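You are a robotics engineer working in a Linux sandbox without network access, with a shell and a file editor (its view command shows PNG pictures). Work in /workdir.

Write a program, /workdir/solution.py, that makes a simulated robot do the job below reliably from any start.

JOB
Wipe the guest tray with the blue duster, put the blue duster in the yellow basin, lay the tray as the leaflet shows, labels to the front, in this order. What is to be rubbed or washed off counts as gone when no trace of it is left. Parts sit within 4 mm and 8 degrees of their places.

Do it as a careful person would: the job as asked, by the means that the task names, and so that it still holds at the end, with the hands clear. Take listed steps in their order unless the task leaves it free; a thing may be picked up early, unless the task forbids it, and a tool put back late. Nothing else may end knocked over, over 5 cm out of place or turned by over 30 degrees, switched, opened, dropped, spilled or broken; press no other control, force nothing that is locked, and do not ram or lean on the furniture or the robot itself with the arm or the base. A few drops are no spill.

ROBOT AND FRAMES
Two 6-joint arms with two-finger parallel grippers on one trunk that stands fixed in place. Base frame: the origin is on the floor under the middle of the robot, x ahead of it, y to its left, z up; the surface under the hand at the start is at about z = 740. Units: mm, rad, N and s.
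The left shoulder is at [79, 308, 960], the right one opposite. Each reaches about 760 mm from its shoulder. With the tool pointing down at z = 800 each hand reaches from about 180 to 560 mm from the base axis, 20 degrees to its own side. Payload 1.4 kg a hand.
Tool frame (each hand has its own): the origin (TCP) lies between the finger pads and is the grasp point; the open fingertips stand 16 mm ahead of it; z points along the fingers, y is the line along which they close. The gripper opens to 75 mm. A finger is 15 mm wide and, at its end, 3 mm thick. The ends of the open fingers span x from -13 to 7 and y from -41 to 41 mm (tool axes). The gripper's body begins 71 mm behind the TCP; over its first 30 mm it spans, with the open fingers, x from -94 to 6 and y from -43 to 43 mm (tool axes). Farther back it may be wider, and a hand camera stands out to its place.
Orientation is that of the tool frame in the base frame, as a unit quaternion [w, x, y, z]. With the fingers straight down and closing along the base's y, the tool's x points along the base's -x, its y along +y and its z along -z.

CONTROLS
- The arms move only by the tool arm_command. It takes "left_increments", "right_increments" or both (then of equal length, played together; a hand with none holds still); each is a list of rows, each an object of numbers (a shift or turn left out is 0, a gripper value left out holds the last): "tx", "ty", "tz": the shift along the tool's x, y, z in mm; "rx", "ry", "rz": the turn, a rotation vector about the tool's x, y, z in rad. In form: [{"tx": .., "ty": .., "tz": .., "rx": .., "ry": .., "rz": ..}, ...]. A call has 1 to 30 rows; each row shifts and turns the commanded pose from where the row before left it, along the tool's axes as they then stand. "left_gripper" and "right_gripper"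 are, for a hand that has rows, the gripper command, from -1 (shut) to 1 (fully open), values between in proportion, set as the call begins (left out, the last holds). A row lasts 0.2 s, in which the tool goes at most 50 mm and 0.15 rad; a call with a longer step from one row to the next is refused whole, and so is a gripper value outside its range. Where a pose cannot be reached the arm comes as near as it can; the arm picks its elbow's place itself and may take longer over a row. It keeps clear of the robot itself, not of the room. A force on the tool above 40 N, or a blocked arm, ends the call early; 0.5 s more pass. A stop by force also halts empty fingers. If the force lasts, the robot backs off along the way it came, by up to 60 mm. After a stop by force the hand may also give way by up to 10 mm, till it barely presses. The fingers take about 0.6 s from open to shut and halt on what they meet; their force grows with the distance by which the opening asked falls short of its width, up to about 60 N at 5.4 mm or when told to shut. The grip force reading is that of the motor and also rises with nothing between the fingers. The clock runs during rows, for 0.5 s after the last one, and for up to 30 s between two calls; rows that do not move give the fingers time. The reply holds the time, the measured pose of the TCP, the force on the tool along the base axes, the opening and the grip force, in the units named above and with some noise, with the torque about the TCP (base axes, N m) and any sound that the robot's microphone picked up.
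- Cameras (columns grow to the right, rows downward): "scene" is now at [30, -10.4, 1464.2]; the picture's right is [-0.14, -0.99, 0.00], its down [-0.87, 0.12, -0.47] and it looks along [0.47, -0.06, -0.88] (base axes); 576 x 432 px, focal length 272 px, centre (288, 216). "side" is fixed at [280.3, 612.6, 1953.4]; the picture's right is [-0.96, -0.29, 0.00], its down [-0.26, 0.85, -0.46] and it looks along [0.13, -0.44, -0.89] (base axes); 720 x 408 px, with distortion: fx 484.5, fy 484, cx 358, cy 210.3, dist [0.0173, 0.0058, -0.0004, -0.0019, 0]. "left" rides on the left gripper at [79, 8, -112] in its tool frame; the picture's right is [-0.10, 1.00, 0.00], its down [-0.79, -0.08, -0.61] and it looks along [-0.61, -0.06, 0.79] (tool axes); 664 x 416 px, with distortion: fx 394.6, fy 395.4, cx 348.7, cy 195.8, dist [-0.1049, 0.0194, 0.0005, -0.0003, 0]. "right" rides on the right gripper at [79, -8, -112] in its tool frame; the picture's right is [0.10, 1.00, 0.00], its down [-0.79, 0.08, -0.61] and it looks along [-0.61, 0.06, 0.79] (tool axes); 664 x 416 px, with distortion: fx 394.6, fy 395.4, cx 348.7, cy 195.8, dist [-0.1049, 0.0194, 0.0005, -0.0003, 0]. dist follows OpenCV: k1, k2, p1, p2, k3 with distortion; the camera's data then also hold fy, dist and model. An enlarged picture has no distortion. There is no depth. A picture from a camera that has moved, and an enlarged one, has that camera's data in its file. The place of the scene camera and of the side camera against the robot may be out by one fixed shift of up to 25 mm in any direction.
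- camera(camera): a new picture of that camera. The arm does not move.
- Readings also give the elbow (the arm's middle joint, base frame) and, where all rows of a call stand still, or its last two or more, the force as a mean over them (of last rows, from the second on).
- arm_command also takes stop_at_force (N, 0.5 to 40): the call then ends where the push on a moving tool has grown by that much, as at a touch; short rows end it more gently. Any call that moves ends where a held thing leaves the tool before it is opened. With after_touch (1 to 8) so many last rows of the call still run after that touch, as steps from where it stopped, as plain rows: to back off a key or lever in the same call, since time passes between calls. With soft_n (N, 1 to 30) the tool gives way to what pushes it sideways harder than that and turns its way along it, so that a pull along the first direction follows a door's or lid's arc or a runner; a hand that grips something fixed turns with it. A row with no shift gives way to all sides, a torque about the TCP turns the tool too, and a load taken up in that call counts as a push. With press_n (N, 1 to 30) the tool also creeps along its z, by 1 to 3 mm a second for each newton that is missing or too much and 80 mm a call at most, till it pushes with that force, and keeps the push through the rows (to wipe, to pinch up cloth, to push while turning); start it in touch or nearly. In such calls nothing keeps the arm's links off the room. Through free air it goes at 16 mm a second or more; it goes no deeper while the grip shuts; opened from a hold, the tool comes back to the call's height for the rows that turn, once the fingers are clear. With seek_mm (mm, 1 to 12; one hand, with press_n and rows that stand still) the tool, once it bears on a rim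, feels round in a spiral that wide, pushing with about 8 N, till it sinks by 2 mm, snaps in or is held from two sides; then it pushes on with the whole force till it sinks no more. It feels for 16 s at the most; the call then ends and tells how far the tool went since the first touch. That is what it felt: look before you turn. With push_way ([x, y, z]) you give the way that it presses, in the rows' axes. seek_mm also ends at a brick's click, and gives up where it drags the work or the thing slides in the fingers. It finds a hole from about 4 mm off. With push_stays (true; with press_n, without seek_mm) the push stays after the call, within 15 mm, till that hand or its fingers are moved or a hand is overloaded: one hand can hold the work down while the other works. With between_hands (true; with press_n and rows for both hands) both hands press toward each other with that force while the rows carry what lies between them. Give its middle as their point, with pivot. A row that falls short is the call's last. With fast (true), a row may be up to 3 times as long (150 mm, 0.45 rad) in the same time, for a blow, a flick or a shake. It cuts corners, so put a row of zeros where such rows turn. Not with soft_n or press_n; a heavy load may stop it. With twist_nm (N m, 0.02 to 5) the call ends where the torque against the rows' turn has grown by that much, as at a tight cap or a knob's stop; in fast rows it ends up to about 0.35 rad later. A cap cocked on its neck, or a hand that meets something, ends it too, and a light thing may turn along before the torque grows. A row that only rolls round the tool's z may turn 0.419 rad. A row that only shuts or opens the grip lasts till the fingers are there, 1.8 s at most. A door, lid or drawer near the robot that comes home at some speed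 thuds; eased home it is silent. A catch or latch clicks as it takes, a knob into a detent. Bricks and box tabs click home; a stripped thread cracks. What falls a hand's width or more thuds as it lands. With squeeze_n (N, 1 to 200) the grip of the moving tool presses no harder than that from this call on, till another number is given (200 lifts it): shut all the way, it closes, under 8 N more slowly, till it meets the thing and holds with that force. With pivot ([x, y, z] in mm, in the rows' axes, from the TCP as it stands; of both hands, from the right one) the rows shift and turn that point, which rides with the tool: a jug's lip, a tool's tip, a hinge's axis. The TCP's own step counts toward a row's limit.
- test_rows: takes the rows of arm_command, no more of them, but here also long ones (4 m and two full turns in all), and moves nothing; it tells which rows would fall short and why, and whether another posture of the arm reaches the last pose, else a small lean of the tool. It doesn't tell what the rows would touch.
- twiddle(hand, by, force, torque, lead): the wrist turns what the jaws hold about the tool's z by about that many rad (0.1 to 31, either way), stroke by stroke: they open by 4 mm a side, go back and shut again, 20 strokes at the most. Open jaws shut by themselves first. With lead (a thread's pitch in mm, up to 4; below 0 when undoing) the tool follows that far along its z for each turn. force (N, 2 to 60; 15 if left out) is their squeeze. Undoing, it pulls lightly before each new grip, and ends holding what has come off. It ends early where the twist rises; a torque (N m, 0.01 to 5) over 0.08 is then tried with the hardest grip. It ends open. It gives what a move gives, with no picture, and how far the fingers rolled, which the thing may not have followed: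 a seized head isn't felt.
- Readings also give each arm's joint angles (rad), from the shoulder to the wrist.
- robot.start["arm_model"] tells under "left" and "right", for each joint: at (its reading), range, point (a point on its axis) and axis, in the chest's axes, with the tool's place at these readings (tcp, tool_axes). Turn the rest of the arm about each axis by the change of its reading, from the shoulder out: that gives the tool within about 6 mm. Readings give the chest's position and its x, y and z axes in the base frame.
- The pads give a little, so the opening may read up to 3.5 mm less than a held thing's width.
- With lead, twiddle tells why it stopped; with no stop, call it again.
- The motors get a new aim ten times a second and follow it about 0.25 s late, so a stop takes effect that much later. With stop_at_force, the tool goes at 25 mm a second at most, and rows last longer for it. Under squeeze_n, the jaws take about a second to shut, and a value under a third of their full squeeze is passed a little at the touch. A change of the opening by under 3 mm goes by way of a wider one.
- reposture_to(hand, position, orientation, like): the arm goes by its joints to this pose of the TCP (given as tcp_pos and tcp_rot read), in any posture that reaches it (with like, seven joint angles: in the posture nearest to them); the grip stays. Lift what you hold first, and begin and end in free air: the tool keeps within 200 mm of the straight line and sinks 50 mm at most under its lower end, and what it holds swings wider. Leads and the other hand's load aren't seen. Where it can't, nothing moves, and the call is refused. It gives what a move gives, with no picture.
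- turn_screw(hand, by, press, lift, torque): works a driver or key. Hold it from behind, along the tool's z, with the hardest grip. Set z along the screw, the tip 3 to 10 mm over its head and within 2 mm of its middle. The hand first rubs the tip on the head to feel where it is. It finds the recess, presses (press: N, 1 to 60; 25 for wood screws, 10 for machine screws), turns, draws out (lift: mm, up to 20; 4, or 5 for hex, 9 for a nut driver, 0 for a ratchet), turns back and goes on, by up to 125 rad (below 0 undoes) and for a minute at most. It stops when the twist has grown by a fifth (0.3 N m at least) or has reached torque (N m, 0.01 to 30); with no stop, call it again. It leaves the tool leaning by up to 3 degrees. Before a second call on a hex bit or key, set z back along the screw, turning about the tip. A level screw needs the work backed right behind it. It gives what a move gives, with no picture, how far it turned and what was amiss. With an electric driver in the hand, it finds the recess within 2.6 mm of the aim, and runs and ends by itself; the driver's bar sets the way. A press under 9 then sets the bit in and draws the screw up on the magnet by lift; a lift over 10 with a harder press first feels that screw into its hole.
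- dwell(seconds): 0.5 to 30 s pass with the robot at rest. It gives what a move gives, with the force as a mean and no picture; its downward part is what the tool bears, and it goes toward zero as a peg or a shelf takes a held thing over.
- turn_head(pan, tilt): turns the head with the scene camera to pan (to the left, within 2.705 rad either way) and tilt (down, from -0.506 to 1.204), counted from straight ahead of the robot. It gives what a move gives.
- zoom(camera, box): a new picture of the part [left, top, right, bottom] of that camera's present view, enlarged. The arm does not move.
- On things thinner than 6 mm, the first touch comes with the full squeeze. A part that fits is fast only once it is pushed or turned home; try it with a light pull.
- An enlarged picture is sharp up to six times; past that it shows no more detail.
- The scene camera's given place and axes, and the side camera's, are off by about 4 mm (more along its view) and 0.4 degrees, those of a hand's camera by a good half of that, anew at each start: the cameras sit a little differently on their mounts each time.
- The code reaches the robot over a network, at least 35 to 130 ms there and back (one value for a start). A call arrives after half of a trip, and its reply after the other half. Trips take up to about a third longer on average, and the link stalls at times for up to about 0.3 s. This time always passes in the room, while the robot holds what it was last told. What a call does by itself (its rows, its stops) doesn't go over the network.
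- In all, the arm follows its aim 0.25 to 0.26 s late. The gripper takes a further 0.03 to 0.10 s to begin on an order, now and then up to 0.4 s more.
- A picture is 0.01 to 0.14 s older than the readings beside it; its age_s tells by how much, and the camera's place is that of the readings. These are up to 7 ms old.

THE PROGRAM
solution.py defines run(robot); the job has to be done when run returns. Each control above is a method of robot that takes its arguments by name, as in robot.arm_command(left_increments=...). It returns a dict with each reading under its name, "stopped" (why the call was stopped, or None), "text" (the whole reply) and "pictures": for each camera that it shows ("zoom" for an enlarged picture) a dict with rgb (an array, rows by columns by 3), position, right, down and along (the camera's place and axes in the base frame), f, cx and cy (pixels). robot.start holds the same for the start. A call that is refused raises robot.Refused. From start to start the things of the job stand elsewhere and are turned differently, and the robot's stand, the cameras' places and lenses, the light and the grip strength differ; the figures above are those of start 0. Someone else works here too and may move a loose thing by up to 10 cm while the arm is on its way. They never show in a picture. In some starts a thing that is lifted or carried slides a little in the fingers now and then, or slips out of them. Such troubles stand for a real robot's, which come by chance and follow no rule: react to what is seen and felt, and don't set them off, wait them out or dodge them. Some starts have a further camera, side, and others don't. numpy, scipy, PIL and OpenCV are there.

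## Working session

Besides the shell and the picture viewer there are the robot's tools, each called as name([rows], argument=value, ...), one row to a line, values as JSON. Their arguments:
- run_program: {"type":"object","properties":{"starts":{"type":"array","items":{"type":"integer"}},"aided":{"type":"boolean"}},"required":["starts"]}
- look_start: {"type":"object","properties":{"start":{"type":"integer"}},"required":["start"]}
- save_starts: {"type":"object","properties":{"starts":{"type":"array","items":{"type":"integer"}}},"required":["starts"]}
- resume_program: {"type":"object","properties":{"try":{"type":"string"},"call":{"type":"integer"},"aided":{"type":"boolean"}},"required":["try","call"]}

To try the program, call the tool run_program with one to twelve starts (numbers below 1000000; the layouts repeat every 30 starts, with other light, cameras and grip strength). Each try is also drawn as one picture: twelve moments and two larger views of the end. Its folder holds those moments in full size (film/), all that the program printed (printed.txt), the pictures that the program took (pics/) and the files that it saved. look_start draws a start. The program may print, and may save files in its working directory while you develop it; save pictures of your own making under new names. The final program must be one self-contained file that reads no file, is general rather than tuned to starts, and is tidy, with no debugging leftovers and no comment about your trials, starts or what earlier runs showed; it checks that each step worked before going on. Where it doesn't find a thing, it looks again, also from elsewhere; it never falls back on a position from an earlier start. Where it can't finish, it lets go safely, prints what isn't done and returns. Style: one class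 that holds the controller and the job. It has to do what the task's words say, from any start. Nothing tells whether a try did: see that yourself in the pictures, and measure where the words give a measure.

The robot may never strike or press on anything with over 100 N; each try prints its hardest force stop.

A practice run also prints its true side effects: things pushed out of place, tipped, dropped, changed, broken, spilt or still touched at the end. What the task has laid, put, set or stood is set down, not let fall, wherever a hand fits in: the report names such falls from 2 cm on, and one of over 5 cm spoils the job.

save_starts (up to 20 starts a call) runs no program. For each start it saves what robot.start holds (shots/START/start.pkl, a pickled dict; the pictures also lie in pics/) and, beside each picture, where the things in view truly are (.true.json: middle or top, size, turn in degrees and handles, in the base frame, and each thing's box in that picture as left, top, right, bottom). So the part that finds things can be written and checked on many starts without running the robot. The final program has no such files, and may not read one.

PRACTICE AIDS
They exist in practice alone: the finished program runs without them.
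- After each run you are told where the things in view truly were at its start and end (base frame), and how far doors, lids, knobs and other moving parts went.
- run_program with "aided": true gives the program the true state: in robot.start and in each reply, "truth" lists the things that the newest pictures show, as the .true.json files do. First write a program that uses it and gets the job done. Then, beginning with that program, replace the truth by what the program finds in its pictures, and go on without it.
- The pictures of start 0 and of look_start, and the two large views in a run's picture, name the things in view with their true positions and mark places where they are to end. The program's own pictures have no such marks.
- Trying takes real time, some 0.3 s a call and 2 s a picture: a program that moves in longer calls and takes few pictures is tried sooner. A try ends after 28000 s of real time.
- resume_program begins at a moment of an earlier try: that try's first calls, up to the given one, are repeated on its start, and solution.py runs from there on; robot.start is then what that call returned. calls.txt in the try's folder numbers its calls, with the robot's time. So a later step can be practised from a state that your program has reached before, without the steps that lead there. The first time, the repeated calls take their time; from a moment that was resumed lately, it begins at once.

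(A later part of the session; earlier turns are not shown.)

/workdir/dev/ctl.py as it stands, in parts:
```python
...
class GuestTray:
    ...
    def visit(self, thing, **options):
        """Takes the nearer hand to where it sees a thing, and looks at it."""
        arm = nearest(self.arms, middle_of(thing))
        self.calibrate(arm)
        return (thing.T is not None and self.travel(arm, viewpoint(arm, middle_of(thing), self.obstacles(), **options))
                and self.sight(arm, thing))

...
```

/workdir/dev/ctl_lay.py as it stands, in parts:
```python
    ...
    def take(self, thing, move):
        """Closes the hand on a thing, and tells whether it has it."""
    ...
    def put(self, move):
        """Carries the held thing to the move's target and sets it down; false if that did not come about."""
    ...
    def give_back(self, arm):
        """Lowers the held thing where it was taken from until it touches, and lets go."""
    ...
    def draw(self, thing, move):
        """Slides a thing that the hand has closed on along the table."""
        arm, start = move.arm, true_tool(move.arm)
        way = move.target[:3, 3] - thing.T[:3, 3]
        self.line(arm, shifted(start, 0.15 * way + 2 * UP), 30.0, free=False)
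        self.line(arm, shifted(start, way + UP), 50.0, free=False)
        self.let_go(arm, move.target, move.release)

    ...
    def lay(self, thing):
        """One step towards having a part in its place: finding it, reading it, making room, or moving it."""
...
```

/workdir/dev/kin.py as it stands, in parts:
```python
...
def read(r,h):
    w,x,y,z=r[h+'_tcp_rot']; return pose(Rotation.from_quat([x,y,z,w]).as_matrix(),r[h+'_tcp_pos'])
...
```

```bash
cd /workdir; sed -n 1,135p runs/019_start4/trace.txt | cut -c1-190
```

```text
  #1 0.8 rep hand=left tcp [274. 450. 986.] lag [ 1. -0.  1. -2. -0.  0.] F [-0.3, -1.4, -0.2] gap 75.4 
  #2 5.3 arm left_in=20 tcp [-153.  514.  948.] lag [ -2.  23. -25.  -3.  -4.  -9.] F [-0.3, -0.9, -0.8] gap 75.4 
  #3 6.1 rep hand=right tcp [ 250. -477.  954.] lag [-2.  0. -0. -1.  0. -0.] F [-1.0, -0.1, 0.6] gap 74.9 
  #4 10.7 arm right_i=20 tcp [-156. -516.  949.] lag [  1.  12.  -8. -10.  -1.   5.] F [1.7, 1.3, -1.4] gap 74.9 
  overview v001_scene
survey( <> )
   fit leaflet <sup 0.55 n178 [-0. -0. -0.] [0. 0. 0.]>
   find basin:[ 346. -257.  740.]
   find carton rack:[527. 379. 740.] bottle stand:[297. 393. 740.] soap dish:[608. 541. 740.] back coaster:[ 487. -323.  740.] front coaster:[ 682. -307.  740.] vanity kit:[410. 359. 740.] s
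lay( carton rack )
take( carton rack <lay left cost 1.5 w40 op64/52 tilt15 to [490. 117. 744.]> )
  #19 22.7 arm left_in=30 tcp [361. 363. 942.] lag [-413.  130.  -43.  -93.   -4.  300.] F [-1.2, 0.5, 0.7] gap 75.4 
  #20 24.7 arm left_in=7 tcp [398. 233. 912.] lag [ -3.  14. -10.  -8.  -5.   5.] F [0.1, 0.6, -1.1] gap 75.4 
  look v002_left_ <sup 0.78 n267 [ 1.  -4.6 -3.8] [-41.   1.  42.]> 
  #22 28.0 arm left_in=13 tcp [318. 209. 891.] lag [  3.  -2.   2. -10.   6. -10.] F [0.5, -0.3, 0.3] gap 75.4 
  look v003_left_ <sup 0.77 n926 [-7.4  1.2  5.9] [ 1. 16. -7.]> 
  #24 31.0 arm left_in=11 tcp [379. 154. 906.] lag [  9.  13. -13.  10.   8.  -8.] F [-1.1, -0.4, -0.3] gap 75.4 
  look v004_left_ <sup 0.91 n600 [ 0.8 -0.1  7.8] [ 6.  5. -1.]> 
  #26 37.2 arm left_in=27 tcp [518. 416. 884.] lag [  7.  20. -22.  12.   7.   6.] F [-3.0, 0.3, -1.0] gap 75.4 
  look v005_left_carton_rack <sup 0.83 n629 [-5.9  2.3  6. ] [ 5. 25. -0.]> 
   fit carton rack <sup 0.96 n178 [-0.3 -0.1 -0. ] [ 0.  0. -1.]>
  #28 39.4 arm left_gr=0.71 left_in=7 tcp [522. 380. 793.] lag [-3. 20. -6.  0.  8. -6.] F [0.2, -0.2, 0.7] gap 64.0 
  look v006_left_carton_rack <sup 0.73 n247 [0.6 0.7 1.1] [-2.  1. -2.]> 
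   fit carton rack <sup 0.91 n171 [ 0.4  0.5 -0. ] [ 0. -0.  1.]>
  #30 40.7 arm left_in=3 tcp [523. 384. 765.] lag [  7.  29. -16.   4.  -2.   3.] F [0.2, 0.5, 0.6] gap 64.0 
 settle -> 0
  #31 42.4 arm squeeze=35.0 left_gr=-1.0 left_in=2 tcp [521. 383. 762.] lag [  7.  24. -20.   8.  -2.   3.] F [-1.6, -0.9, 0.6] gap 39.8 
 take -> True
put( <lay left cost 1.7 w40 op40/52 tilt15 to [490. 117. 744.]> )
  #32 46.6 arm left_in=18 tcp [481. 119. 784.] lag [  0.  27. -24.  12.  -5.  -3.] F [0.7, -0.1, -0.4] gap 39.8 
  look v007_left_carton_rack <sup 0.98 n71 [ 1.3 -1.5  3.6] [-7. -2. -2.]> 
 fit_grip -> [<sup 0.89 n154 [-1.  -0.6 -0.1] [ 1. -0.  3.]> <sup 0.89 n154 [-1.1 -0.7 -0.1] [1. 1. 3.]>]
  #34 47.8 arm left_in=2 tcp [483. 121. 767.] lag [  9.  20. -27.  -4.  12.  10.] F [-2.6, 1.0, -0.3] gap 39.8 
  #35 48.8 arm left_in=2 tcp [485. 121. 768.] lag [  3. -12. -17.  -5. -10.   1.] F [-1.2, -0.2, -1.3] gap 39.8 
  #36 49.7 arm left_in=2 tcp [486. 121. 767.] lag [  2.   5. -17.  -5.  -2.   1.] F [0.6, -0.2, 0.0] gap 39.8 
  #37 50.5 arm left_in=1 tcp [487. 121. 768.] lag [  4. -13. -15.   4.   0.   1.] F [-0.5, -0.3, -1.3] gap 39.8 
  #38 51.3 arm left_in=1 tcp [487. 121. 767.] lag [  2.   4. -17.   5.   0.   4.] F [0.0, 0.1, -0.5] gap 39.8 
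 settle -> 4
  look v008_left_carton_rack <sup 0.99 n60 [-0.1 -0.1  1.1] [-1.  2. -0.]> 
 fit_grip -> [<sup 0.88 n151 [-1.  -0.6 -0.1] [ 1. -1.  3.]> <sup 0.88 n151 [-1.  -0.7 -0.1] [ 0. -1.  3.]>]
  #40 52.2 arm left_in=1 tcp [486. 121. 768.] lag [  3. -15. -15.   4.   0.  -3.] F [-1.0, -0.2, -1.3] gap 39.8 
  #41 53.0 arm left_in=1 tcp [486. 120. 768.] lag [  3.   2. -16.   3.   5.   5.] F [-0.4, 0.3, -0.9] gap 39.8 
  #42 53.7 arm left_in=1 tcp [487. 122. 769.] lag [  1. -14. -14.   1.  -6.  -2.] F [0.7, -1.1, -1.2] gap 39.8 
  #43 54.7 arm left_in=2 tcp [486. 121. 769.] lag [  3.   2. -17.   5.  11.   8.] F [-0.7, -0.4, -1.1] gap 39.8 
 settle -> 4
  look v009_left_carton_rack <sup 0.99 n62 [ 0.3 -0.1  1.2] [-1.  0.  0.]> 
 fit_grip -> [<sup 0.88 n152 [-1.  -0.6 -0.1] [ 1. -1.  3.]> <sup 0.88 n152 [-1.  -0.7 -0.2] [ 0. -1.  3.]>]
  #45 55.6 arm left_in=1 tcp [487. 120. 768.] lag [  3.   2. -16.  -3.   0.  -5.] F [-2.9, 1.1, -0.9] gap 39.8 
 settle -> 1
  look v010_left_carton_rack <sup 0.99 n62 [-0.1  0.  -0.1] [ 1.  1. -1.]> 
 fit_grip -> [<sup 0.88 n150 [-1.  -0.6 -0.1] [ 1. -1.  4.]> <sup 0.88 n150 [-1.  -0.7 -0.2] [ 0. -1.  4.]>]
 settle -> 0
  #47 56.9 arm left_gr=0.38 left_in=2 tcp [488. 120. 769.] lag [  3.   3. -17.   3.   0.  -1.] F [0.3, 0.5, -0.5] gap 51.9 
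  #48 58.1 arm left_in=3 tcp [490. 120. 805.] lag [  2. -13. -19.  14.   1.  -1.] F [0.1, -1.1, 0.1] gap 51.9 
  look v011_left_carton_rack <sup 0.88 n125 [ 0.1 -0.2  0.6] [ 0.  3. -0.]> 
   fit carton rack <sup 0.92 n168 [-0.2  0.8 -0. ] [ 0. -0.  5.]>
 put -> True
 LAID carton rack [-0.8 -0.2 -0. ] 0.3
lay( bottle stand )
take( bottle stand <lay left cost 2.0 w52 op75/72 tilt5 to [407. 121. 744.]> )
  #50 62.2 arm left_in=16 tcp [289. 418. 893.] lag [ -3.  -1.  -0.  -7. -11.  -7.] F [1.7, -0.3, 1.2] gap 51.9 
  look v012_left_bottle_stand <sup 0.84 n350 [-1.3  1.6 -0.7] [ 4.  6. -2.]> 
   fit bottle stand <sup 0.97 n202 [-0.7 -0.1  0. ] [-0. -0.  4.]>
  #52 64.3 arm left_gr=1.0 left_in=7 tcp [295. 395. 786.] lag [-17.  12.   4. -14.   4. -21.] F [-0.2, 0.2, 0.1] gap 74.5 
  look v013_left_bottle_stand <sup 0.81 n92 [-1.   0.9  0.6] [-2.  0.  5.]> 
   fit bottle stand <sup 0.97 n198 [ 0.4  0.4 -0. ] [ 0.  0. -3.]>
  #54 65.9 arm left_in=4 tcp [294. 394. 760.] lag [ -5.  12.   2.  -9. -10. -10.] F [0.6, -0.2, 1.0] gap 74.5 
 settle -> 0
  #55 67.8 arm squeeze=35.0 left_gr=-1.0 left_in=2 tcp [294. 395. 760.] lag [ -4.  14.   1.  -7.  -7. -10.] F [-0.1, 1.0, 2.2] gap 51.9 
 take -> True
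put( <lay left cost 1.5 w52 op52/72 tilt5 to [407. 121. 744.]> )
  #56 72.6 arm left_in=21 tcp [401. 121. 784.] lag [ -1.  13.   3.  -6. -10.  -4.] F [-0.2, 0.6, -0.2] gap 51.9 
  look v014_left_bottle_stand <sup 0.93 n172 [ 0.9 -2.   2. ] [-3.  1. -3.]> 
 fit_grip -> [<sup 0.90 n164 [-0.9 -0.7 -0.3] [1. 1. 0.]> <sup 0.90 n163 [-1.  -0.8 -0.3] [0. 3. 0.]>]
  #58 73.8 arm left_in=2 tcp [404. 122. 765.] lag [ 7.  8.  7. -8.  6.  7.] F [0.3, 0.4, -0.3] gap 51.9 
  #59 74.8 arm left_in=2 tcp [404. 124. 766.] lag [  2.  -1.  -6.  10. -10.  -3.] F [0.8, -0.5, -1.9] gap 51.9 
 settle -> 1
  look v015_left_bottle_stand <sup 0.93 n127 [ 0.  -0.9  0.7] [ 1.  1. -3.]> 
 fit_grip -> [<sup 0.88 n157 [-1.  -0.7 -0.3] [1. 1. 1.]> <sup 0.88 n157 [-1.  -0.7 -0.4] [1. 2. 1.]>]
  #61 75.7 arm left_in=1 tcp [403. 121. 766.] lag [ 2. -1. -6.  3.  4. -1.] F [0.8, 0.5, -0.8] gap 51.9 
  #62 76.4 arm left_in=1 tcp [404. 123. 766.] lag [ 0. -1. -6. 10. -8. -2.] F [-0.5, -0.5, -0.7] gap 51.9 
  #63 77.2 arm left_in=1 tcp [404. 122. 766.] lag [-2. -2. -6.  4.  4. -2.] F [1.0, 0.4, -1.0] gap 51.9 
  #64 78.0 arm left_in=1 tcp [404. 122. 766.] lag [ 2. -1. -6. 13. -8. -2.] F [-0.2, 0.3, -0.7] gap 51.9 
 settle -> 4
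  look v016_left_bottle_stand <sup 0.93 n127 [-0.3 -0.4  0.3] [ 0.  3. -2.]> 
 fit_grip -> [<sup 0.87 n150 [-1.  -0.7 -0.3] [1. 0. 1.]> <sup 0.87 n150 [-1.  -0.7 -0.4] [0. 1. 1.]>]
  #66 78.9 arm left_in=1 tcp [402. 121. 765.] lag [  2.  -0. -10.  14.   7.  -2.] F [1.2, -0.5, -1.6] gap 51.9 
  #67 79.7 arm left_in=1 tcp [402. 121. 765.] lag [ 2. -1. -7.  6.  1.  6.] F [0.8, 0.1, -0.8] gap 51.9 
  #68 80.4 arm left_in=1 tcp [402. 121. 765.] lag [  0.  -0.  -8.   5. -12.  -1.] F [1.0, -0.7, 1.4] gap 51.9 
  #69 81.2 arm left_in=1 tcp [402. 121. 765.] lag [  0.  -1.  -6.   3. -13.  -1.] F [1.5, 0.3, -0.8] gap 51.9 
 settle -> 4
  look v017_left_bottle_stand <sup 0.93 n128 [0.8 0.5 0.1] [1. 1. 2.]> 
 fit_grip -> [<sup 0.87 n149 [-1.  -0.7 -0.3] [0. 0. 1.]> <sup 0.87 n150 [-1.  -0.8 -0.4] [-0.  1.  1.]>]
  #71 82.1 arm left_in=1 tcp [402. 122. 766.] lag [ -0. -17.  -8.   4. -14.  -7.] F [1.0, -0.7, -1.2] gap 51.9 
  #72 82.9 arm left_in=1 tcp [401. 122. 765.] lag [ 0. -3. -6.  1. -5.  5.] F [-1.5, 0.8, -0.4] gap 51.9 
  #73 83.9 arm left_in=2 tcp [402. 122. 766.] lag [  1. -21.  -6.   2.  -2.   1.] F [0.0, 0.0, -1.6] gap 51.9 
  #74 84.6 arm left_in=1 tcp [403. 122. 767.] lag [  1. -19.  -6.   3.  -8.  -1.] F [-0.1, 0.4, -2.0] gap 51.9 
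 settle -> 4
  #75 85.8 arm left_gr=0.92 left_in=2 tcp [404. 121. 770.] lag [  0. -12.  -8.   5. -10.  -1.] F [1.2, -0.7, 0.0] gap 71.9 
  #76 87.0 arm left_in=3 tcp [404. 120. 797.] lag [  3. -18.  -9.   9.  -2.  -1.] F [-0.4, -0.7, -0.5] gap 71.9 
  look v018_left_bottle_stand <sup 0.93 n157 [0.4 0.2 0.8] [-0.  1.  1.]> 
   fit bottle stand <sup 0.94 n194 [0.3 0.2 0. ] [-0.  0. -3.]>
 put -> True
 LAID bottle stand [-0.3  0.3  0. ] 0.2
lay( soap dish )
take( soap dish <lay left cost 3.6 w58 op75/75 tilt25 to [330. 125. 744.]> )
  #78 92.7 arm left_in=25 tcp [529. 490. 904.] lag [  6.  15. -13.   5.  -5.  -7.] F [-2.2, -0.6, -0.7] gap 71.9 
  look v019_left_soap_dish <sup 0.81 n273 [ 0.  -0.4  1.4] [ 4. -2. -2.]> 
   fit soap dish <sup 0.64 n151 [ 0.2  0.5 -0. ] [-0.  0.  5.]>
  #80 95.9 arm left_gr=1.0 left_in=11 tcp [589. 535. 786.] lag [ 1. 21.  1. -4. -9. -2.] F [1.2, 1.6, -0.1] gap 74.7 
  look v020_left_soap_dish <sup 0.72 n68 [ 0.3 -1.1  2.1] [ 2. -3. -1.]> 
   fit soap dish <sup 0.71 n149 [ 0.3 -0.   0. ] [-0.  0. -3.]>
  #82 97.2 arm left_in=3 tcp [590. 526. 762.] lag [ -4.   8.  12. -15.   1.  -8.] F [-4.1, -1.3, -0.3] gap 74.7 
 settle -> 0
  #83 99.4 arm squeeze=20.0 left_gr=-1.0 left_in=2 tcp [592. 527. 762.] lag [ -4.   4.  18. -11.   3.  -6.] F [-3.2, -1.9, 1.6] gap 57.5 
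 take -> True
put( <lay left cost 2.4 w58 op58/75 tilt25 to [330. 125. 744.]> )
  #84 106.0 arm left_in=30 tcp [324. 138. 823.] lag [   1.  107.   55. -163.   10.    5.] F [0.4, 0.8, -1.0] gap 57.5 
  #85 106.9 arm left_in=2 tcp [324. 138. 787.] lag [ 2. 12. -1. -9. 10.  3.] F [-1.1, -0.1, -0.1] gap 57.9 
  look v021_left_soap_dish <sup 0.81 n462 [-0.2 -0.1  0.2] [-4.  9.  2.]> 
 fit_grip -> [<sup 0.62 n125 [-0.7 -0.4 -0.3] [ 3. -3.  7.]> <sup 0.63 n125 [-0.7 -0.8 -0.5] [ 1. -8.  8.]>]
  #87 108.3 arm left_in=3 tcp [327. 144. 768.] lag [  1.  11.   0. -13.   8.  -0.] F [0.5, -0.4, -0.5] gap 57.9 
  #88 109.3 arm left_in=2 tcp [328. 141. 768.] lag [ 0. -1. -6. -7.  7. -4.] F [1.1, -1.2, -0.7] gap 57.9 
 settle -> 1
  look v022_left_soap_dish <sup 0.79 n302 [ 0.6 -0.4  0.5] [-1.  3.  1.]> 
 fit_grip -> [<sup 0.57 n119 [-0.6 -0.3 -0.2] [ 2. -3.  7.]> <sup 0.60 n120 [-0.5 -3.4 -1.3] [ 2. 10. -7.]>]
 settle -> 0
  #90 110.6 arm left_gr=1.0 left_in=2 tcp [328. 141. 768.] lag [ 1. -1. -6. -5.  7. -4.] F [0.4, -0.1, -0.2] gap 74.7 
  #91 111.8 arm left_in=3 tcp [329. 140. 795.] lag [  0. -13.  -6.  -0.  -2.  -4.] F [-0.1, -0.2, 0.1] gap 74.7 
  look v023_left_soap_dish <sup 0.79 n522 [-0.1  0.1  0.5] [-0.  2.  0.]> 
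   fit soap dish <sup 0.65 n150 [-0.2 -0.   0. ] [ 0. -0.  9.]>
 put -> True
 LAID soap dish [ 0.1 -0.2  0. ] 0.5
lay( back coaster )
take( back coaster <lay right cost 1.9 w60 op75/75 tilt0 to [447. -57. 744.]> )
```

```bash
cd /workdir; sed -n 829,1015p runs/019_start4/trace.txt | grep -v "^  #.*_in=[12] \|right_i=[12] " | cut -c1-170
```

```text
lay( conditioner )
take( conditioner <lay left cost 0.0 w35 op59/55 tilt0 to [409. 145. 749.]> )
  #502 561.9 arm left_in=23 tcp [370. 410. 886.] lag [ -5.  16. -17.  -3.   1.   3.] F [-0.8, 0.4, 0.6] gap 41.5 
  look v109_left_conditioner <sup 0.78 n628 [-0.3  0.9 -0.2] [2. 1. 1.]> 
   fit conditioner <sup 0.90 n102 [0.1 0.2 0. ] [0. 0. 0.]>
   label conditioner [-28.   1.]
  #504 563.4 arm left_gr=0.57 left_in=4 tcp [378. 425. 858.] lag [  2.   9.  10.  -6. -11.  -2.] F [0.9, 0.5, 1.0] gap 59.5 
  look v110_left_conditioner <sup 0.80 n376 [ 0.1 -0.2 -0.1] [-1.  1. -1.]> 
   fit conditioner <sup 0.89 n107 [ 0.1 -0.2  0. ] [ 0.  0. -0.]>
   label conditioner [-28.   1.]
  #506 565.3 arm left_in=6 tcp [377. 419. 805.] lag [-2. 18. -7.  4. -4. -7.] F [-0.4, -0.2, 1.3] gap 59.5 
 settle -> 0
 take -> True
put( <lay left cost 0.0 w34 op34/54 tilt0 to [409. 145. 749.]> )
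  #508 573.0 arm left_in=21 tcp [401. 143. 852.] lag [-2. 21. -8.  4. -3.  1.] F [0.7, 1.4, -0.2] gap 34.0 
  look v111_left_conditioner <sup 0.68 n483 [ 0.5  1.  -0.2] [ 2. -0.  4.]> 
   label conditioner [-28.   1.]
 fit_grip -> [<sup 0.86 n72 [-0.7  0.6  0.4] [ 5.  5. -0.]> <sup 0.86 n72 [-0.8  0.8  0.7] [ 3.  4. -0.]>]
   fit bottle stand <sup 0.86 n94 [ 0.3  0.6 -0. ] [-0. -0.  3.]>
  #510 574.3 arm left_in=3 tcp [405. 144. 834.] lag [  3.  13.  -7.  -2. -14.  -3.] F [0.3, -0.8, -0.8] gap 34.0 
 settle -> 4
  look v112_left_conditioner <sup 0.67 n480 [-0.3  0.   0.9] [-4. -1. -2.]> dental kit:0.26 
   label conditioner [-27.   1.]
 fit_grip -> [<sup 0.84 n72 [-0.7  0.5  0.5] [ 5.  4. -0.]> <sup 0.84 n72 [-0.7  0.7  0.8] [ 3.  4. -0.]>]
   fit bottle stand <sup 0.91 n101 [-0.3 -1.   0. ] [ 0. -0. -5.]>
 settle -> 4
  look v113_left_conditioner <sup 0.66 n457 [-0.6 -0.1 -0.1] [-3.  1.  0.]> dental kit:0.27 
   label conditioner [-27.   1.]
 fit_grip -> [<sup 0.82 n72 [-0.7  0.5  0.5] [ 5.  4. -0.]> <sup 0.83 n72 [-0.7  0.7  0.8] [ 3.  4. -0.]>]
   fit bottle stand <sup 0.94 n97 [-0.1 -0.2 -0. ] [-0. -0.  2.]>
 settle -> 4
  look v114_left_conditioner <sup 0.65 n441 [-0.3  0.5  0.1] [-1.  0.  0.]> dental kit:0.26 
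   label conditioner [-26.   1.]
 fit_grip -> [<sup 0.83 n71 [-0.6  0.5  0.5] [ 5.  5. -0.]> <sup 0.83 n71 [-0.7  0.7  0.9] [ 3.  4. -0.]>]
   fit bottle stand <sup 0.93 n94 [ 0.1 -0.  -0. ] [-0. -0. -0.]>
 settle -> 2
  look v115_left_conditioner <sup 0.65 n438 [0.4 0.1 0.4] [-2. -2.  0.]> dental kit:0.27 
   label conditioner [-26.   1.]
 fit_grip -> [<sup 0.84 n72 [-0.6  0.5  0.5] [ 5.  4. -0.]> <sup 0.85 n72 [-0.7  0.7  0.9] [ 3.  4. -0.]>]
   fit bottle stand <sup 0.93 n95 [ 0.2 -0.2 -0. ] [-0. -0. -1.]>
 settle -> 0
  #528 588.1 arm left_in=3 tcp [400. 145. 825.] lag [  1.  15. -11.  10.  -4.  -1.] F [0.6, 0.7, -0.1] gap 34.0 
  #529 589.5 arm left_in=3 tcp [402. 146. 817.] lag [ 6. 16. -9.  4.  3.  2.] F [-0.1, 0.0, 0.6] gap 34.0 
 enter -> True
  #532 592.9 arm left_in=4 tcp [398. 148. 873.] lag [  2.  -9. -27.  19.  -2.  -2.] F [-0.5, 0.2, -1.0] gap 54.1 
  look v116_left_conditioner <sup 0.54 n739 [-1.3  0.1  0.6] [-2.  5. -2.]> bottle stand:0.16 dental kit:0.16 DISTURBED
   fit conditioner <sup 0.76 n86 [-3.   0.3  0. ] [ 0.  0. -0.]>
   label conditioner [-26.   1.]
 put -> True
 LAID conditioner [-0.1 -3.   0. ] 0.2
lay( shower gel )
survey( )
  #534 599.7 arm left_in=30 tcp [-134.  517.  953.] lag [ 61.  58. -56. -14.  -8.  -5.] F [1.7, -1.9, -0.8] gap 54.1 
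  overview v117_scene
   fit leaflet <sup 0.55 n178 [-0.  -0.1 -0. ] [0. 0. 0.]>
   fit bottle stand <sup 0.86 n295 [-2.2  0.9 -0. ] [-0. -0.  6.]>
   fit vanity kit <sup 0.90 n68 [1.7 1.2 0. ] [-0. -0. 10.]>
   fit shower cap <sup 0.85 n68 [2.3 0.1 0. ] [-0.  0. 16.]>
   fit conditioner <sup 0.80 n88 [0.7 1.9 0. ] [0. 0. 0.]>
take( shower gel <lay left cost 1.2 w35 op59/55 tilt25 to [407.  98. 749.]> )
  #548 608.4 arm left_in=30 tcp [561. 253. 914.] lag [ 0. 10.  2. -6.  3.  5.] F [-3.7, -0.2, -1.1] gap 54.1 
  look v118_left_shower_gel <sup 0.59 n701 [ 0.1 -0.5  0.4] [-0.  1. -1.]> shower cap:0.20 DISTURBED
   fit shower gel <sup 0.85 n107 [-0.1  0.7  0. ] [-0.  0. -0.]>
   label shower gel [-68.   1.]
 take -> False
 NOT LAID shower gel [-142.4  205.    -9. ] 25.4
lay( shower gel )
survey( )
  #550 614.4 arm left_in=26 tcp [-155.  515.  949.] lag [ 12.   7. -10.  -7.  -4.  -0.] F [1.2, -0.6, -1.3] gap 54.1 
  overview v119_scene
   fit leaflet <sup 0.55 n178 [-0. -0. -0.] [0. 0. 0.]>
   fit bottle stand <sup 0.86 n295 [-2.2  0.9 -0. ] [-0. -0.  6.]>
   fit vanity kit <sup 0.90 n68 [1.7 1.2 0. ] [-0. -0. 10.]>
   fit shower cap <sup 0.85 n68 [2.3 0.  0. ] [-0.  0. 16.]>
   fit conditioner <sup 0.80 n88 [0.7 1.9 0. ] [0. 0. 0.]>
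take( shower gel <lay left cost 1.1 w35 op59/55 tilt25 to [407.  98. 749.]> )
  #563 622.4 arm left_in=30 tcp [560. 256. 914.] lag [ -3.  16. -10.  -2.   2.   6.] F [-0.8, 0.4, 0.5] gap 54.1 
  look v120_left_shower_gel <sup 0.60 n712 [0.8 0.6 0.8] [-2.  1.  1.]> shower cap:0.27 
   fit shower gel <sup 0.83 n107 [0.1 0.  0. ] [-0. -0. -0.]>
   label shower gel [-66.   1.]
  #565 624.5 arm left_gr=0.57 left_in=7 tcp [610. 229. 858.] lag [ -1.  -4. -34.  17.   1.   4.] F [3.9, -1.0, -0.6] gap 59.3 
  look v121_left_shower_gel <sup 0.58 n534 [ 0.4 -0.5  2.2] [-2. -4. -2.]> 
   fit shower gel <sup 0.80 n94 [-0.2 -0.5  0. ] [ 0. -0.  0.]>
   label shower gel [-66.   1.]
  #567 626.5 arm left_in=6 tcp [610. 232. 808.] lag [  1.  34. -30.  13.  -9.  -3.] F [-1.9, 1.0, 0.3] gap 59.3 
 settle -> 3
 take -> True
put( <lay left cost 1.2 w34 op34/54 tilt25 to [407.  98. 749.]> )
  #572 638.0 arm left_in=23 tcp [397. 101. 852.] lag [  4.  16. -10.  -2.   4.   5.] F [1.0, 0.4, 0.1] gap 34.3 
  look v122_left_shower_gel <sup 0.68 n488 [-0.1  1.6 -0. ] [1. 0. 0.]> 
   label shower gel [-66.   1.]
 fit_grip -> [<sup 0.72 n62 [-0.5  0.5 -0.2] [-0. -5. -3.]> <sup 0.72 n62 [-0.6  0.8 -0. ] [-2. -7. -3.]>]
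   fit bottle stand <sup 0.87 n68 [-2.6  0.9 -0. ] [ 0. -0.  5.]>
  #574 639.4 arm left_in=3 tcp [399. 104. 835.] lag [  4.  16. -15.  -4.  -3.   0.] F [0.4, 0.7, -0.2] gap 34.3 
 settle -> 4
  look v123_left_shower_gel <sup 0.62 n529 [ 0.2 -0.4  0.7] [-1.  2. -4.]> conditioner:0.19 DISTURBED
   label shower gel [-66.   1.]
 fit_grip -> [<sup 0.73 n59 [-0.5  0.2 -0.1] [-1. -6. -3.]> <sup 0.73 n59 [-0.7  1.1  0.1] [-1. -9. -4.]>]
   fit bottle stand <sup 0.85 n73 [-0.4 -0.2 -0. ] [0. 0. 2.]>
 inspect -> False
 put -> False
  #580 645.1 arm left_in=6 tcp [400. 104. 929.] lag [  1. -15. -19.  11.  -2.   2.] F [0.1, 0.1, -2.2] gap 34.3 
survey( )
  overview v124_scene
   fit vanity kit <sup 0.00 n0 [0. 0. 0.] [0. 0. 0.]>
   fit dental kit <sup 0.00 n0 [0. 0. 0.] [0. 0. 0.]>
   fit conditioner <sup 0.79 n88 [3.7 1.1 0. ] [0. 0. 0.]>
   fit shampoo <sup 0.00 n0 [0. 0. 0.] [0. 0. 0.]>
   fit soap <sup 0.00 n0 [0. 0. 0.] [0. 0. 0.]>
put( <lay left cost 1.5 w34 op34/54 tilt23 to [404.  99. 749.]> )
  #593 648.9 arm left_in=6 tcp [398. 106. 850.] lag [ 5.  9. -7.  0.  5.  1.] F [1.2, -0.6, -0.8] gap 34.3 
  look v125_left_shower_gel <sup 0.64 n508 [-0.5 -1.1  0. ] [-1. -3. -2.]> vanity kit:0.16 DISTURBED
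   label shower gel [-67.   1.]
 fit_grip -> [<sup 0.71 n63 [-0.6  0.5 -0.1] [-1. -5. -3.]> <sup 0.72 n63 [-0.7  0.9  0.1] [-3. -7. -2.]>]
   fit bottle stand <sup 0.88 n70 [ 0.4  0.8 -0. ] [ 0. -0.  2.]>
 inspect -> False
 put -> False
  #596 651.7 arm left_in=5 tcp [395. 108. 930.] lag [  4.  -6. -28.  13.  -1.   0.] F [-0.8, -0.2, -1.8] gap 34.3 
survey( )
  overview v126_scene
   fit dental kit <sup 0.00 n0 [0. 0. 0.] [0. 0. 0.]>
   fit shampoo <sup 0.00 n0 [0. 0. 0.] [0. 0. 0.]>
   fit soap <sup 0.00 n0 [0. 0. 0.] [0. 0. 0.]>
put( <lay left cost 1.4 w34 op34/54 tilt24 to [404.  99. 749.]> )
  #609 655.2 arm left_in=6 tcp [398. 103. 852.] lag [ 1. 12. -1. -7. -5. -4.] F [0.9, 0.2, -0.7] gap 34.3 
  look v127_left_shower_gel <sup 0.63 n517 [0.6 0.7 1.2] [-2.  2. -2.]> conditioner:0.23 
   label shower gel [-67.   1.]
 fit_grip -> [<sup 0.72 n62 [-0.6  0.4 -0.2] [-1. -4. -2.]> <sup 0.72 n62 [-0.6  0.8 -0. ] [-2. -6. -2.]>]
   fit bottle stand <sup 0.89 n73 [-0.4 -0.4 -0. ] [ 0.  0. -2.]>
  #611 656.5 arm left_in=3 tcp [400. 101. 837.] lag [  1.  14. -12.  -6.   3.   0.] F [-0.7, 1.3, -0.1] gap 34.3 
 settle -> 4
  look v128_left_shower_gel <sup 0.62 n497 [-0.6 -0.5 -0.8] [-0. -2. -1.]> vanity kit:0.18 conditioner:0.36 DISTURBED
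   label shower gel [-67.   1.]
 fit_grip -> [<sup 0.71 n62 [-0.6  0.5 -0.1] [-3. -5. -2.]> <sup 0.71 n62 [-0.7  1.   0.1] [-4. -8. -3.]>]
   fit bottle stand <sup 0.84 n70 [ 0.4  0.5 -0. ] [ 0. -0.  3.]>
 inspect -> False
 put -> False
  #617 662.6 arm left_in=6 tcp [398. 103. 928.] lag [  4.  -9. -33.  21.  -0.   1.] F [-1.0, -0.6, -1.8] gap 34.3 
survey( )
  overview v129_scene
   fit vanity kit <sup 0.00 n0 [0. 0. 0.] [0. 0. 0.]>
   fit dental kit <sup 0.00 n0 [0. 0. 0.] [0. 0. 0.]>
   fit shampoo <sup 0.00 n0 [0. 0. 0.] [0. 0. 0.]>
   fit soap <sup 0.00 n0 [0. 0. 0.] [0. 0. 0.]>
put( <set aside left cost 3.4 w34 op34/54 tilt24 to [280. 450. 740.]> )
  #630 669.8 arm left_in=24 tcp [274. 456. 823.] lag [-3.  3. -4. -4.  4. -8.] F [0.2, 0.3, -1.0] gap 34.3 
  look v130_left_shower_gel <sup 0.56 n472 [-1.5 -0.8  0.2] [-1. -1. -2.]> 
   label shower gel [-67.   1.]
 fit_grip -> [<sup 0.76 n76 [-0.6  0.2 -0.4] [ 1. -7. -3.]> <sup 0.76 n76 [-0.7  0.3 -0.3] [-0. -9. -3.]>]
  #632 671.6 arm left_in=5 tcp [273. 455. 803.] lag [-12.  11.  -1. -12. -10. -17.] F [-0.3, 0.5, 3.4] gap 34.3 
  #634 674.5 arm left_in=6 tcp [273. 454. 868.] lag [ -5.  -7. -29.  23.  -2. -12.] F [0.1, 0.3, -0.5] gap 54.1 
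  look v131_left_shower_gel <sup 0.61 n719 [-0.5  1.7 -0.2] [-3. -2.  4.]> 
   fit shower gel <sup 0.85 n89 [-1.2  1.6  0. ] [-0.  0.  0.]>
   label shower gel [-67.   1.]
 put -> True
 NOT LAID shower gel [-346.3 -140.5   -9. ] 25.7
```

```bash
cd /workdir; cat > tmp/an.py <<'E'
import re,sys,glob,collections
run=sys.argv[1]
tot=collections.Counter()
for d in sorted(glob.glob(f'/workdir/runs/{run}_start*'),key=lambda s:int(s.split('start')[1])):
    L=open(d+'/trace.txt').read().split('\n')
    c=collections.Counter()
    prev=False
    for l in L:
        if l.startswith('  look'):
            c['look']+=1
            dist='DISTURBED' in l
            if dist and not prev: c['alarm']+=1
            prev=dist
        if l.startswith('survey'): c['survey']+=1; prev=False
        for k in ('enter -> True','enter -> False','take -> False','take -> True','put -> False','put -> True','inspect -> False','give_back(','FORGET','LYING','visit(','draw(','sight -> False'):
            if k in l: c[k]+=1
        if l.startswith('put( <set aside'): c['aside']+=1
        if l.startswith('  #'): c['calls']+=1
    print(d.split('start')[1].rjust(2),' '.join(f"{k.replace(' -> ','')[:7]}={v}" for k,v in sorted(c.items())))
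    tot+=c
print(dict(tot))
E
python3 tmp/an.py 019; ls -la --time-style=full-iso runs/019_start*/trace.txt | cut -c24-
```

```text
 0 FORGET=15 LYING=1 alarm=10 aside=17 calls=3405 enterFa=127 enterTr=11 inspect=11 look=922 putFals=36 putTrue=34 sightFa=10 survey=42 takeFal=10 takeTru=34 visit(=27
 1 FORGET=9 LYING=1 alarm=18 aside=15 calls=1005 enterFa=7 enterTr=12 give_ba=1 inspect=17 look=311 putFals=22 putTrue=30 sightFa=3 survey=31 takeFal=6 takeTru=35 visit(=15
 2 FORGET=5 alarm=8 aside=8 calls=1153 enterFa=10 enterTr=16 inspect=8 look=336 putFals=10 putTrue=30 sightFa=5 survey=29 takeFal=16 takeTru=30 visit(=19
 3 FORGET=10 LYING=2 alarm=5 aside=9 calls=706 enterFa=3 enterTr=14 inspect=1 look=235 putFals=1 putTrue=29 sightFa=9 survey=27 takeFal=8 takeTru=29 visit(=15
 4 FORGET=2 alarm=8 aside=3 calls=830 enterFa=5 enterTr=15 inspect=9 look=253 putFals=11 putTrue=25 sightFa=2 survey=20 takeFal=6 takeTru=25 visit(=9
 5 FORGET=6 LYING=1 alarm=10 aside=16 calls=1674 enterFa=37 enterTr=12 inspect=8 look=499 putFals=17 putTrue=35 sightFa=3 survey=32 takeFal=7 takeTru=37 visit(=17
 6 FORGET=12 LYING=2 alarm=14 aside=16 calls=1637 enterFa=14 enterTr=19 inspect=20 look=494 putFals=25 putTrue=44 sightFa=8 survey=42 takeFal=16 takeTru=46 visit(=25
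 7 FORGET=5 LYING=2 alarm=1 aside=11 calls=1090 enterFa=18 enterTr=10 inspect=7 look=311 putFals=12 putTrue=26 sightFa=3 survey=15 takeFal=6 takeTru=28 visit(=10
 8 FORGET=2 alarm=16 aside=20 calls=903 enterFa=2 enterTr=11 inspect=19 look=303 putFals=19 putTrue=37 sightFa=1 survey=25 takeFal=10 takeTru=37 visit(=10
 9 FORGET=2 alarm=12 aside=3 calls=875 enterFa=4 enterTr=16 inspect=12 look=263 putFals=12 putTrue=26 sightFa=1 survey=25 takeFal=3 takeTru=26 visit(=18
10 FORGET=6 LYING=1 alarm=7 aside=4 calls=820 enterFa=9 enterTr=13 inspect=4 look=270 putFals=5 putTrue=24 sightFa=6 survey=25 takeFal=18 takeTru=24 visit(=21
12 FORGET=1 alarm=8 aside=7 calls=901 enterFa=2 enterTr=18 inspect=4 look=288 putFals=4 putTrue=31 sightFa=1 survey=17 takeFal=8 takeTru=31 visit(=23
{'calls': 14999, 'survey': 330, 'look': 4485, 'FORGET': 75, 'sight -> False': 52, 'take -> False': 114, 'visit(': 209, 'take -> True': 382, 'alarm': 117, 'inspect -> False': 120, 'put -> False': 174, 'put -> True': 371, 'aside': 129, 'enter -> False': 238, 'enter -> True': 167, 'LYING': 10, 'give_back(': 1}
t 664156 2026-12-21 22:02:41.876344797 +0000 runs/019_start0/trace.txt
t 208174 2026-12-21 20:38:23.064571982 +0000 runs/019_start1/trace.txt
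t 170104 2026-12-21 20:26:55.332602867 +0000 runs/019_start10/trace.txt
t 178800 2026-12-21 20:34:06.311239249 +0000 runs/019_start12/trace.txt
t 230390 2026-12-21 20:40:43.156565691 +0000 runs/019_start2/trace.txt
t 149057 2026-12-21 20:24:29.384609422 +0000 runs/019_start3/trace.txt
t 168115 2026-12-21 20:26:45.740603298 +0000 runs/019_start4/trace.txt
t 340076 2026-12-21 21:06:24.744496460 +0000 runs/019_start5/trace.txt
t 335869 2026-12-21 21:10:25.352485654 +0000 runs/019_start6/trace.txt
t 212929 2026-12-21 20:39:07.464569988 +0000 runs/019_start7/trace.txt
t 193584 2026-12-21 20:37:32.544574251 +0000 runs/019_start8/trace.txt
t 180432 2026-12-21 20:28:40.552598142 +0000 runs/019_start9/trace.txt
```

```bash
cd /workdir; cat > tmp/tr.py <<'E'
import re,sys
run,s=sys.argv[1:3]
a=int(sys.argv[3]) if len(sys.argv)>3 else 0
b=int(sys.argv[4]) if len(sys.argv)>4 else 10**9
L=open(f'/workdir/runs/{run}_start{s}/trace.txt').read().split('\n')
out=[];last=''
for i,l in enumerate(L,1):
    if not a<=i<=b: continue
    m=re.match(r'  look (v\d+)|  overview (v\d+)',l)
    if m: last=m.group(1) or m.group(2)
    t=None
    if l.startswith('lay('): t=f'\n{i} {l[5:-2].upper()}:'
    elif l.startswith('take('): t='T['+re.sub(r'take\( [a-z ]+ <| to \[.*','',l).replace('cost ','c').replace('left','L').replace('right','R').replace('set aside','aside')+']'
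    elif l.startswith('put('): t='P['+('lay' if '<lay' in l else 'aside')+']'
    elif 'take -> False' in l: t='Tx'+last
    elif 'enter -> False' in l: t='ex'
    elif 'enter -> True' in l: t='E'
    elif 'inspect -> False' in l: t='ix'+last
    elif 'sight -> False' in l: t='sx'+last
    elif l.startswith('survey'): t='S'
    elif l.startswith('visit'): t='V'
    elif 'FORGET' in l: t='F('+l.split('FORGET ')[1].split(' [')[0]+last+')'
    elif 'LYING' in l: t='LYING'+last
    elif 'LAID' in l: t=('NOT' if 'NOT' in l else 'OK')+re.sub(r'\s+',' ',l[l.index('['):]).replace('. ',' ')+last
    elif l.startswith('give_back'): t='GIVEBACK'
    elif 'left the' in l or 'slip' in l or 'thud' in l.lower(): t='<<'+l[-60:]+'>>'
    if t: out.append(t)
print(' '.join(out))
E
python3 tmp/tr.py 019 12; python3 tmp/tr.py 019 9
```

```text
S 
67 CARTON RACK: T[lay L c1.1 w40 op64/52 tilt0] P[lay] OK[-1 -0.2 -0 ] 0.2v024 
116 BOTTLE STAND: T[lay L c1.3 w52 op75/72 tilt0] P[lay] OK[-0.1 0 0 ] 0.3v029 
144 SOAP DISH: T[lay L c3.7 w4 op28/16 tilt20] P[lay] OK[-1.3 1.5 -0 ] 0.5v034 
176 BACK COASTER: T[lay R c1.9 w60 op75/75 tilt0] P[lay] OK[0.3 0 0 ] 0.0v039 
206 FRONT COASTER: T[lay R c1.9 w60 op75/75 tilt0] P[lay] OK[-0.3 0.4 -0 ] 0.0v046 S 
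254 VANITY KIT: T[lay L c0.0 w22 op46/42 tilt0] P[lay] E OK[0.7 0.5 0 ] 0.0v056 
335 SHOWER CAP: T[lay L c0.0 w22 op46/42 tilt0] P[lay] ex E OK[ 0.2 -0.1 0 ] 0.0v071 
468 DENTAL KIT: T[lay L c0.0 w22 op46/42 tilt0] P[lay] E OK[ 0.7 -0.4 0 ] 0.2v080 S 
552 CONDITIONER: T[lay L c0.0 w35 op59/55 tilt0] P[lay] E OK[1.4 0.8 0 ] 0.2v087 
601 SHOWER GEL: T[lay L c0.2 w35 op59/55 tilt0] P[lay] E OK[ 1.4 -0.2 0 ] 0.3v096 
679 SHAMPOO: V T[lay L c0.0 w35 op59/55 tilt5] P[lay] ixv103 P[aside] NOT[-383.5 -96 -9 ] 5.2v105 
748 SHAMPOO: T[lay L c0.0 w35 op59/55 tilt0] P[lay] E NOT[-2.1 -4.3 0 ] 139.3v114 
826 SHAMPOO: V T[lay L c0.0 w35 op59/55 tilt5] P[lay] E OK[ 0.7 -1.6 0 ] 0.3v124 
914 BODY LOTION: T[lay L c0.0 w35 op59/55 tilt0] P[lay] E OK[-1.5 -1.2 0 ] 0.1v133 S 
1003 SOAP: T[aside L c7.7 w58 op75/75 tilt10] P[aside] NOT[-452.9 -17.5 -8 ] 41.2v138 
1035 SOAP: T[lay L c4.6 w38 op62/50 tilt0] P[aside] NOT[-450.1 -16.5 -8 ] 86.2v142 
1062 SOAP: T[lay L c4.6 w38 op62/50 tilt0] P[aside] NOT[-449 -17.5 -8 ] 86.3v146 
1089 SOAP: T[lay L c4.6 w38 op62/50 tilt0] P[aside] NOT[-449.3 -17.3 -8 ] 86.0v150 
1116 SOAP: T[lay L c4.6 w38 op62/50 tilt0] P[aside] NOT[-449.6 -17.5 -8 ] 86.3v154 
1143 SOAP: T[lay L c4.6 w38 op62/50 tilt0] P[aside] NOT[-448.5 -17.1 -8 ] 86.3v158 
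1172 SOAP: T[lay L c4.6 w38 op62/50 tilt0] P[lay] OK[-0.5 0.3 0 ] 0.2v164 
1217 BACK GLASS: T[lay R c0.0 w53 op75/73 tilt0] P[lay] E OK[ 2.3 -2.1 0 ] 0.0v172 
1280 FRONT GLASS: T[lay R c0.0 w53 op75/73 tilt0] P[lay] E OK[-0.9 0.2 0 ] 0.0v178 S 
1331 CONDITIONER: T[lay L c0.1 w35 op59/55 tilt10] P[lay] ixv182 S P[lay] E OK[-0.9 -1.3 0 ] 0.1v188 
1404 SHOWER GEL: V V OK[ 1.2 -0.7 0 ] 0.6v190 
1418 BODY LOTION: S V OK[-1.2 -0 0 ] 1.0v192 S 
1435 CONDITIONER: V T[lay L c0.0 w35 op59/55 tilt0] P[lay] ixv198 S P[lay] ixv200 S P[lay] E OK[-0.2 -1.5 0 ] 0.4v208 
1557 SHOWER GEL: V T[lay R c0.4 w35 op59/55 tilt15] Txv210 NOT[ 1.5 -0.4 0 ] 6.5v210 
1574 SHOWER GEL: V V T[lay R c0.1 w35 op59/55 tilt10] P[lay] E OK[-1.2 0.6 0 ] 0.1v221 
1675 SHAMPOO: V OK[-0.5 1.8 0 ] 4.6v222 S 
1689 CONDITIONER: T[lay R c0.1 w35 op59/55 tilt10] P[lay] E NOT[-1.6 1.2 0 ] 0.0v232 
1769 CONDITIONER: V T[lay R c0.1 w35 op59/55 tilt10] P[lay] E OK[-0.9 1.3 0 ] 0.1v242 
1864 SHAMPOO: T[lay L c0.0 w35 op59/55 tilt0] Txv244 NOT[1.4 1.3 0 ] 55.2v244 
1878 SHAMPOO: V T[lay L c0.0 w35 op59/55 tilt0] Txv247 NOT[1.1 1.3 0 ] 57.4v247 
1898 SHAMPOO: V T[lay L c0.0 w35 op59/55 tilt0] Txv250 NOT[1.2 1.4 0 ] 56.7v250 
1918 SHAMPOO: V T[lay L c0.0 w35 op59/55 tilt0] Txv253 NOT[1.2 1.2 0 ] 54.8v253 
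1938 SHAMPOO: V T[lay L c0.0 w35 op59/55 tilt0] Txv256 NOT[1.3 1.2 0 ] 57.3v256 S 
1961 SHOWER GEL: V V T[lay R c0.1 w35 op59/55 tilt10] P[lay] E OK[-1.1 -0.6 0 ] 0.0v268 
2059 BODY LOTION: V OK[-0.3 -0.4 -0 ] 2.2v269 
2070 BACK COVER: T[lay R c0.6 w59 op75/75 tilt0] P[lay] ex E F(back coverv284) sxv284 
2198 BACK COVER: S OK[0.9 0.7 0 ] 0.0v285 
2203 FRONT COVER: T[lay R c0.6 w59 op75/75 tilt0] P[lay] E OK[0.3 1.6 0 ] 0.0v294 S 
2278 BODY LOTION: V V T[lay L c0.0 w35 op59/55 tilt0] Txv298 OK[-0.5 -0.5 -0 ] 2.2v298 S 
2303 BODY LOTION: V OK[-0.4 -0.4 -0 ] 1.6v300 S 
2315 SHOWER GEL: V V T[lay R c0.1 w35 op59/55 tilt10] Txv304 OK[-1.6 -0.7 0 ] 0.8v304 S
S 
10 CARTON RACK: T[lay L c1.4 w40 op64/52 tilt10] P[lay] OK[-1.3 1.2 -0 ] 0.3v010 
51 BOTTLE STAND: T[lay L c1.3 w52 op75/72 tilt0] P[lay] OK[-0 -0.2 -0 ] 0.3v016 
86 SOAP DISH: T[lay L c3.8 w58 op75/75 tilt25] P[lay] NOT[-2.9 0.1 -0 ] 0.1v022 
121 SOAP DISH: T[lay R c3.3 w58 op75/75 tilt0] P[lay] OK[ 0.5 -0.7 -0 ] 0.0v032 
171 BACK COASTER: T[lay R c1.9 w60 op75/75 tilt0] P[lay] OK[0 0.2 0 ] 0.0v037 
201 FRONT COASTER: T[lay L c2.7 w60 op75/75 tilt10] P[lay] OK[ 1 -1 -0.] 0.0v042 S 
238 VANITY KIT: T[lay L c0.0 w22 op46/42 tilt0] P[lay] ex E OK[0.3 2.7 0 ] 0.2v058 
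374 SHOWER CAP: S T[lay L c2.6 w45 op69/51 tilt10] P[lay] ixv063 S P[lay] ixv065 S F(back coasterv066) P[lay] E OK[0.7 0.8 0 ] 0.0v073 
516 DENTAL KIT: T[lay L c4.1 w22 op46/42 tilt35] P[lay] ixv076 S P[lay] ixv080 S P[lay] ixv083 S P[aside] NOT[-223.2 25.4 -9 ] 102.7v086 
622 DENTAL KIT: T[lay L c0.0 w22 op46/42 tilt0] P[lay] ex E OK[ 0.4 -0.4 0 ] 0.6v101 S 
763 CONDITIONER: T[lay L c0.0 w35 op59/55 tilt0] P[lay] E OK[-0 -1.6 0 ] 0.7v111 
841 SHOWER GEL: V T[lay L c0.9 w24 op48/36 tilt0] P[lay] E NOT[0.3 1.6 0 ] 0.7v121 
929 SHOWER GEL: V V T[lay L c0.0 w35 op59/55 tilt0] Txv124 NOT[1.3 0.8 0 ] 8.1v124 
949 SHOWER GEL: S V OK[1.8 0.6 0 ] 1.3v126 
966 SHAMPOO: V T[lay L c0.0 w35 op59/55 tilt0] P[lay] ixv130 S P[lay] E OK[ 0.9 0.5 -0 ] 4.3v138 
1072 BODY LOTION: T[lay L c1.1 w24 op48/36 tilt0] Txv139 NOT[-257.9 64.2 -9 ] 84.1v139 
1081 BODY LOTION: S T[lay L c1.1 w24 op48/36 tilt0] P[lay] E OK[ 0.3 0.9 -0 ] 0.1v145 S 
1142 CONDITIONER: T[lay L c0.1 w35 op59/55 tilt5] P[lay] ixv150 S P[lay] E OK[0.5 0.3 0 ] 0.1v158 
1252 SHOWER GEL: V V T[lay L c0.6 w35 op59/55 tilt20] P[lay] ixv163 S P[lay] ixv169 P[lay] ex ixv176 P[aside] NOT[-428.7 -50 -9 ] 88.3v178 
1420 SHOWER GEL: T[lay L c0.0 w35 op59/55 tilt0] P[lay] E OK[-0.2 -0.1 0 ] 0.1v187 
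1501 SHAMPOO: T[lay R c0.1 w35 op59/55 tilt10] P[lay] ixv192 P[lay] E NOT[-1.4 1.5 0 ] 80.4v199 
1609 SHAMPOO: V OK[-0.3 1.8 0 ] 0.9v200 S 
1625 BODY LOTION: V OK[ 0.3 1.4 -0 ] 0.3v202 S 
1640 SOAP: T[aside L c7.3 w58 op75/75 tilt0] P[aside] NOT[-410.5 28.2 -8 ] 178.2v207 
1670 SOAP: T[lay L c4.3 w38 op62/58 tilt0] P[lay] OK[ 0.5 -1 0 ] 0.1v212 
1708 BACK GLASS: T[lay R c0.0 w53 op75/73 tilt0] P[lay] E OK[ 0.5 -0.2 0 ] 0.0v221 
1781 FRONT GLASS: T[lay R c0.1 w53 op75/73 tilt5] P[lay] E OK[-0.1 -0.1 0 ] 0.0v226 S 
1825 SHAMPOO: V OK[-1.1 1.5 -0 ] 3.9v228 S 
1839 SHOWER GEL: V OK[-1.3 0.5 0 ] 0.1v230 
1848 SHAMPOO: V OK[-1.4 1.7 -0 ] 4.6v231 
1856 BODY LOTION: V OK[0.4 1.1 0 ] 0.7v232 S 
1872 SHAMPOO: V OK[-1.2 1.6 -0 ] 4.1v234 S 
1886 CONDITIONER: V OK[1.5 0.2 0 ] 2.4v236 
1895 SHAMPOO: V OK[-1.3 1.6 -0 ] 4.0v237 
1903 BACK COVER: T[lay R c2.3 w59 op75/75 tilt25] P[lay] E OK[-0.7 2.6 0 ] 0.0v246 
1976 FRONT COVER: T[lay R c3.2 w59 op75/75 tilt30] P[lay] E F(front coverv255) sxv255 
2051 FRONT COVER: S OK[0.1 1.1 0 ] 0.0v256 S 
2067 CONDITIONER: T[lay L c0.2 w35 op59/55 tilt10] Txv258 NOT[1.1 0.4 0 ] 13.8v258 
2076 CONDITIONER: S T[lay L c0.0 w35 op59/55 tilt5] P[lay] E OK[0.8 1.1 0 ] 0.0v268 
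2166 SHOWER GEL: V OK[-0.7 0.5 0 ] 1.2v269 
2174 SHAMPOO: T[lay R c0.1 w35 op59/55 tilt10] P[lay] ixv274 P[lay] ex E OK[1.2 0.6 0 ] 0.1v286 
2326 BODY LOTION: V OK[1.4 1.4 0 ] 0.4v287 S
```

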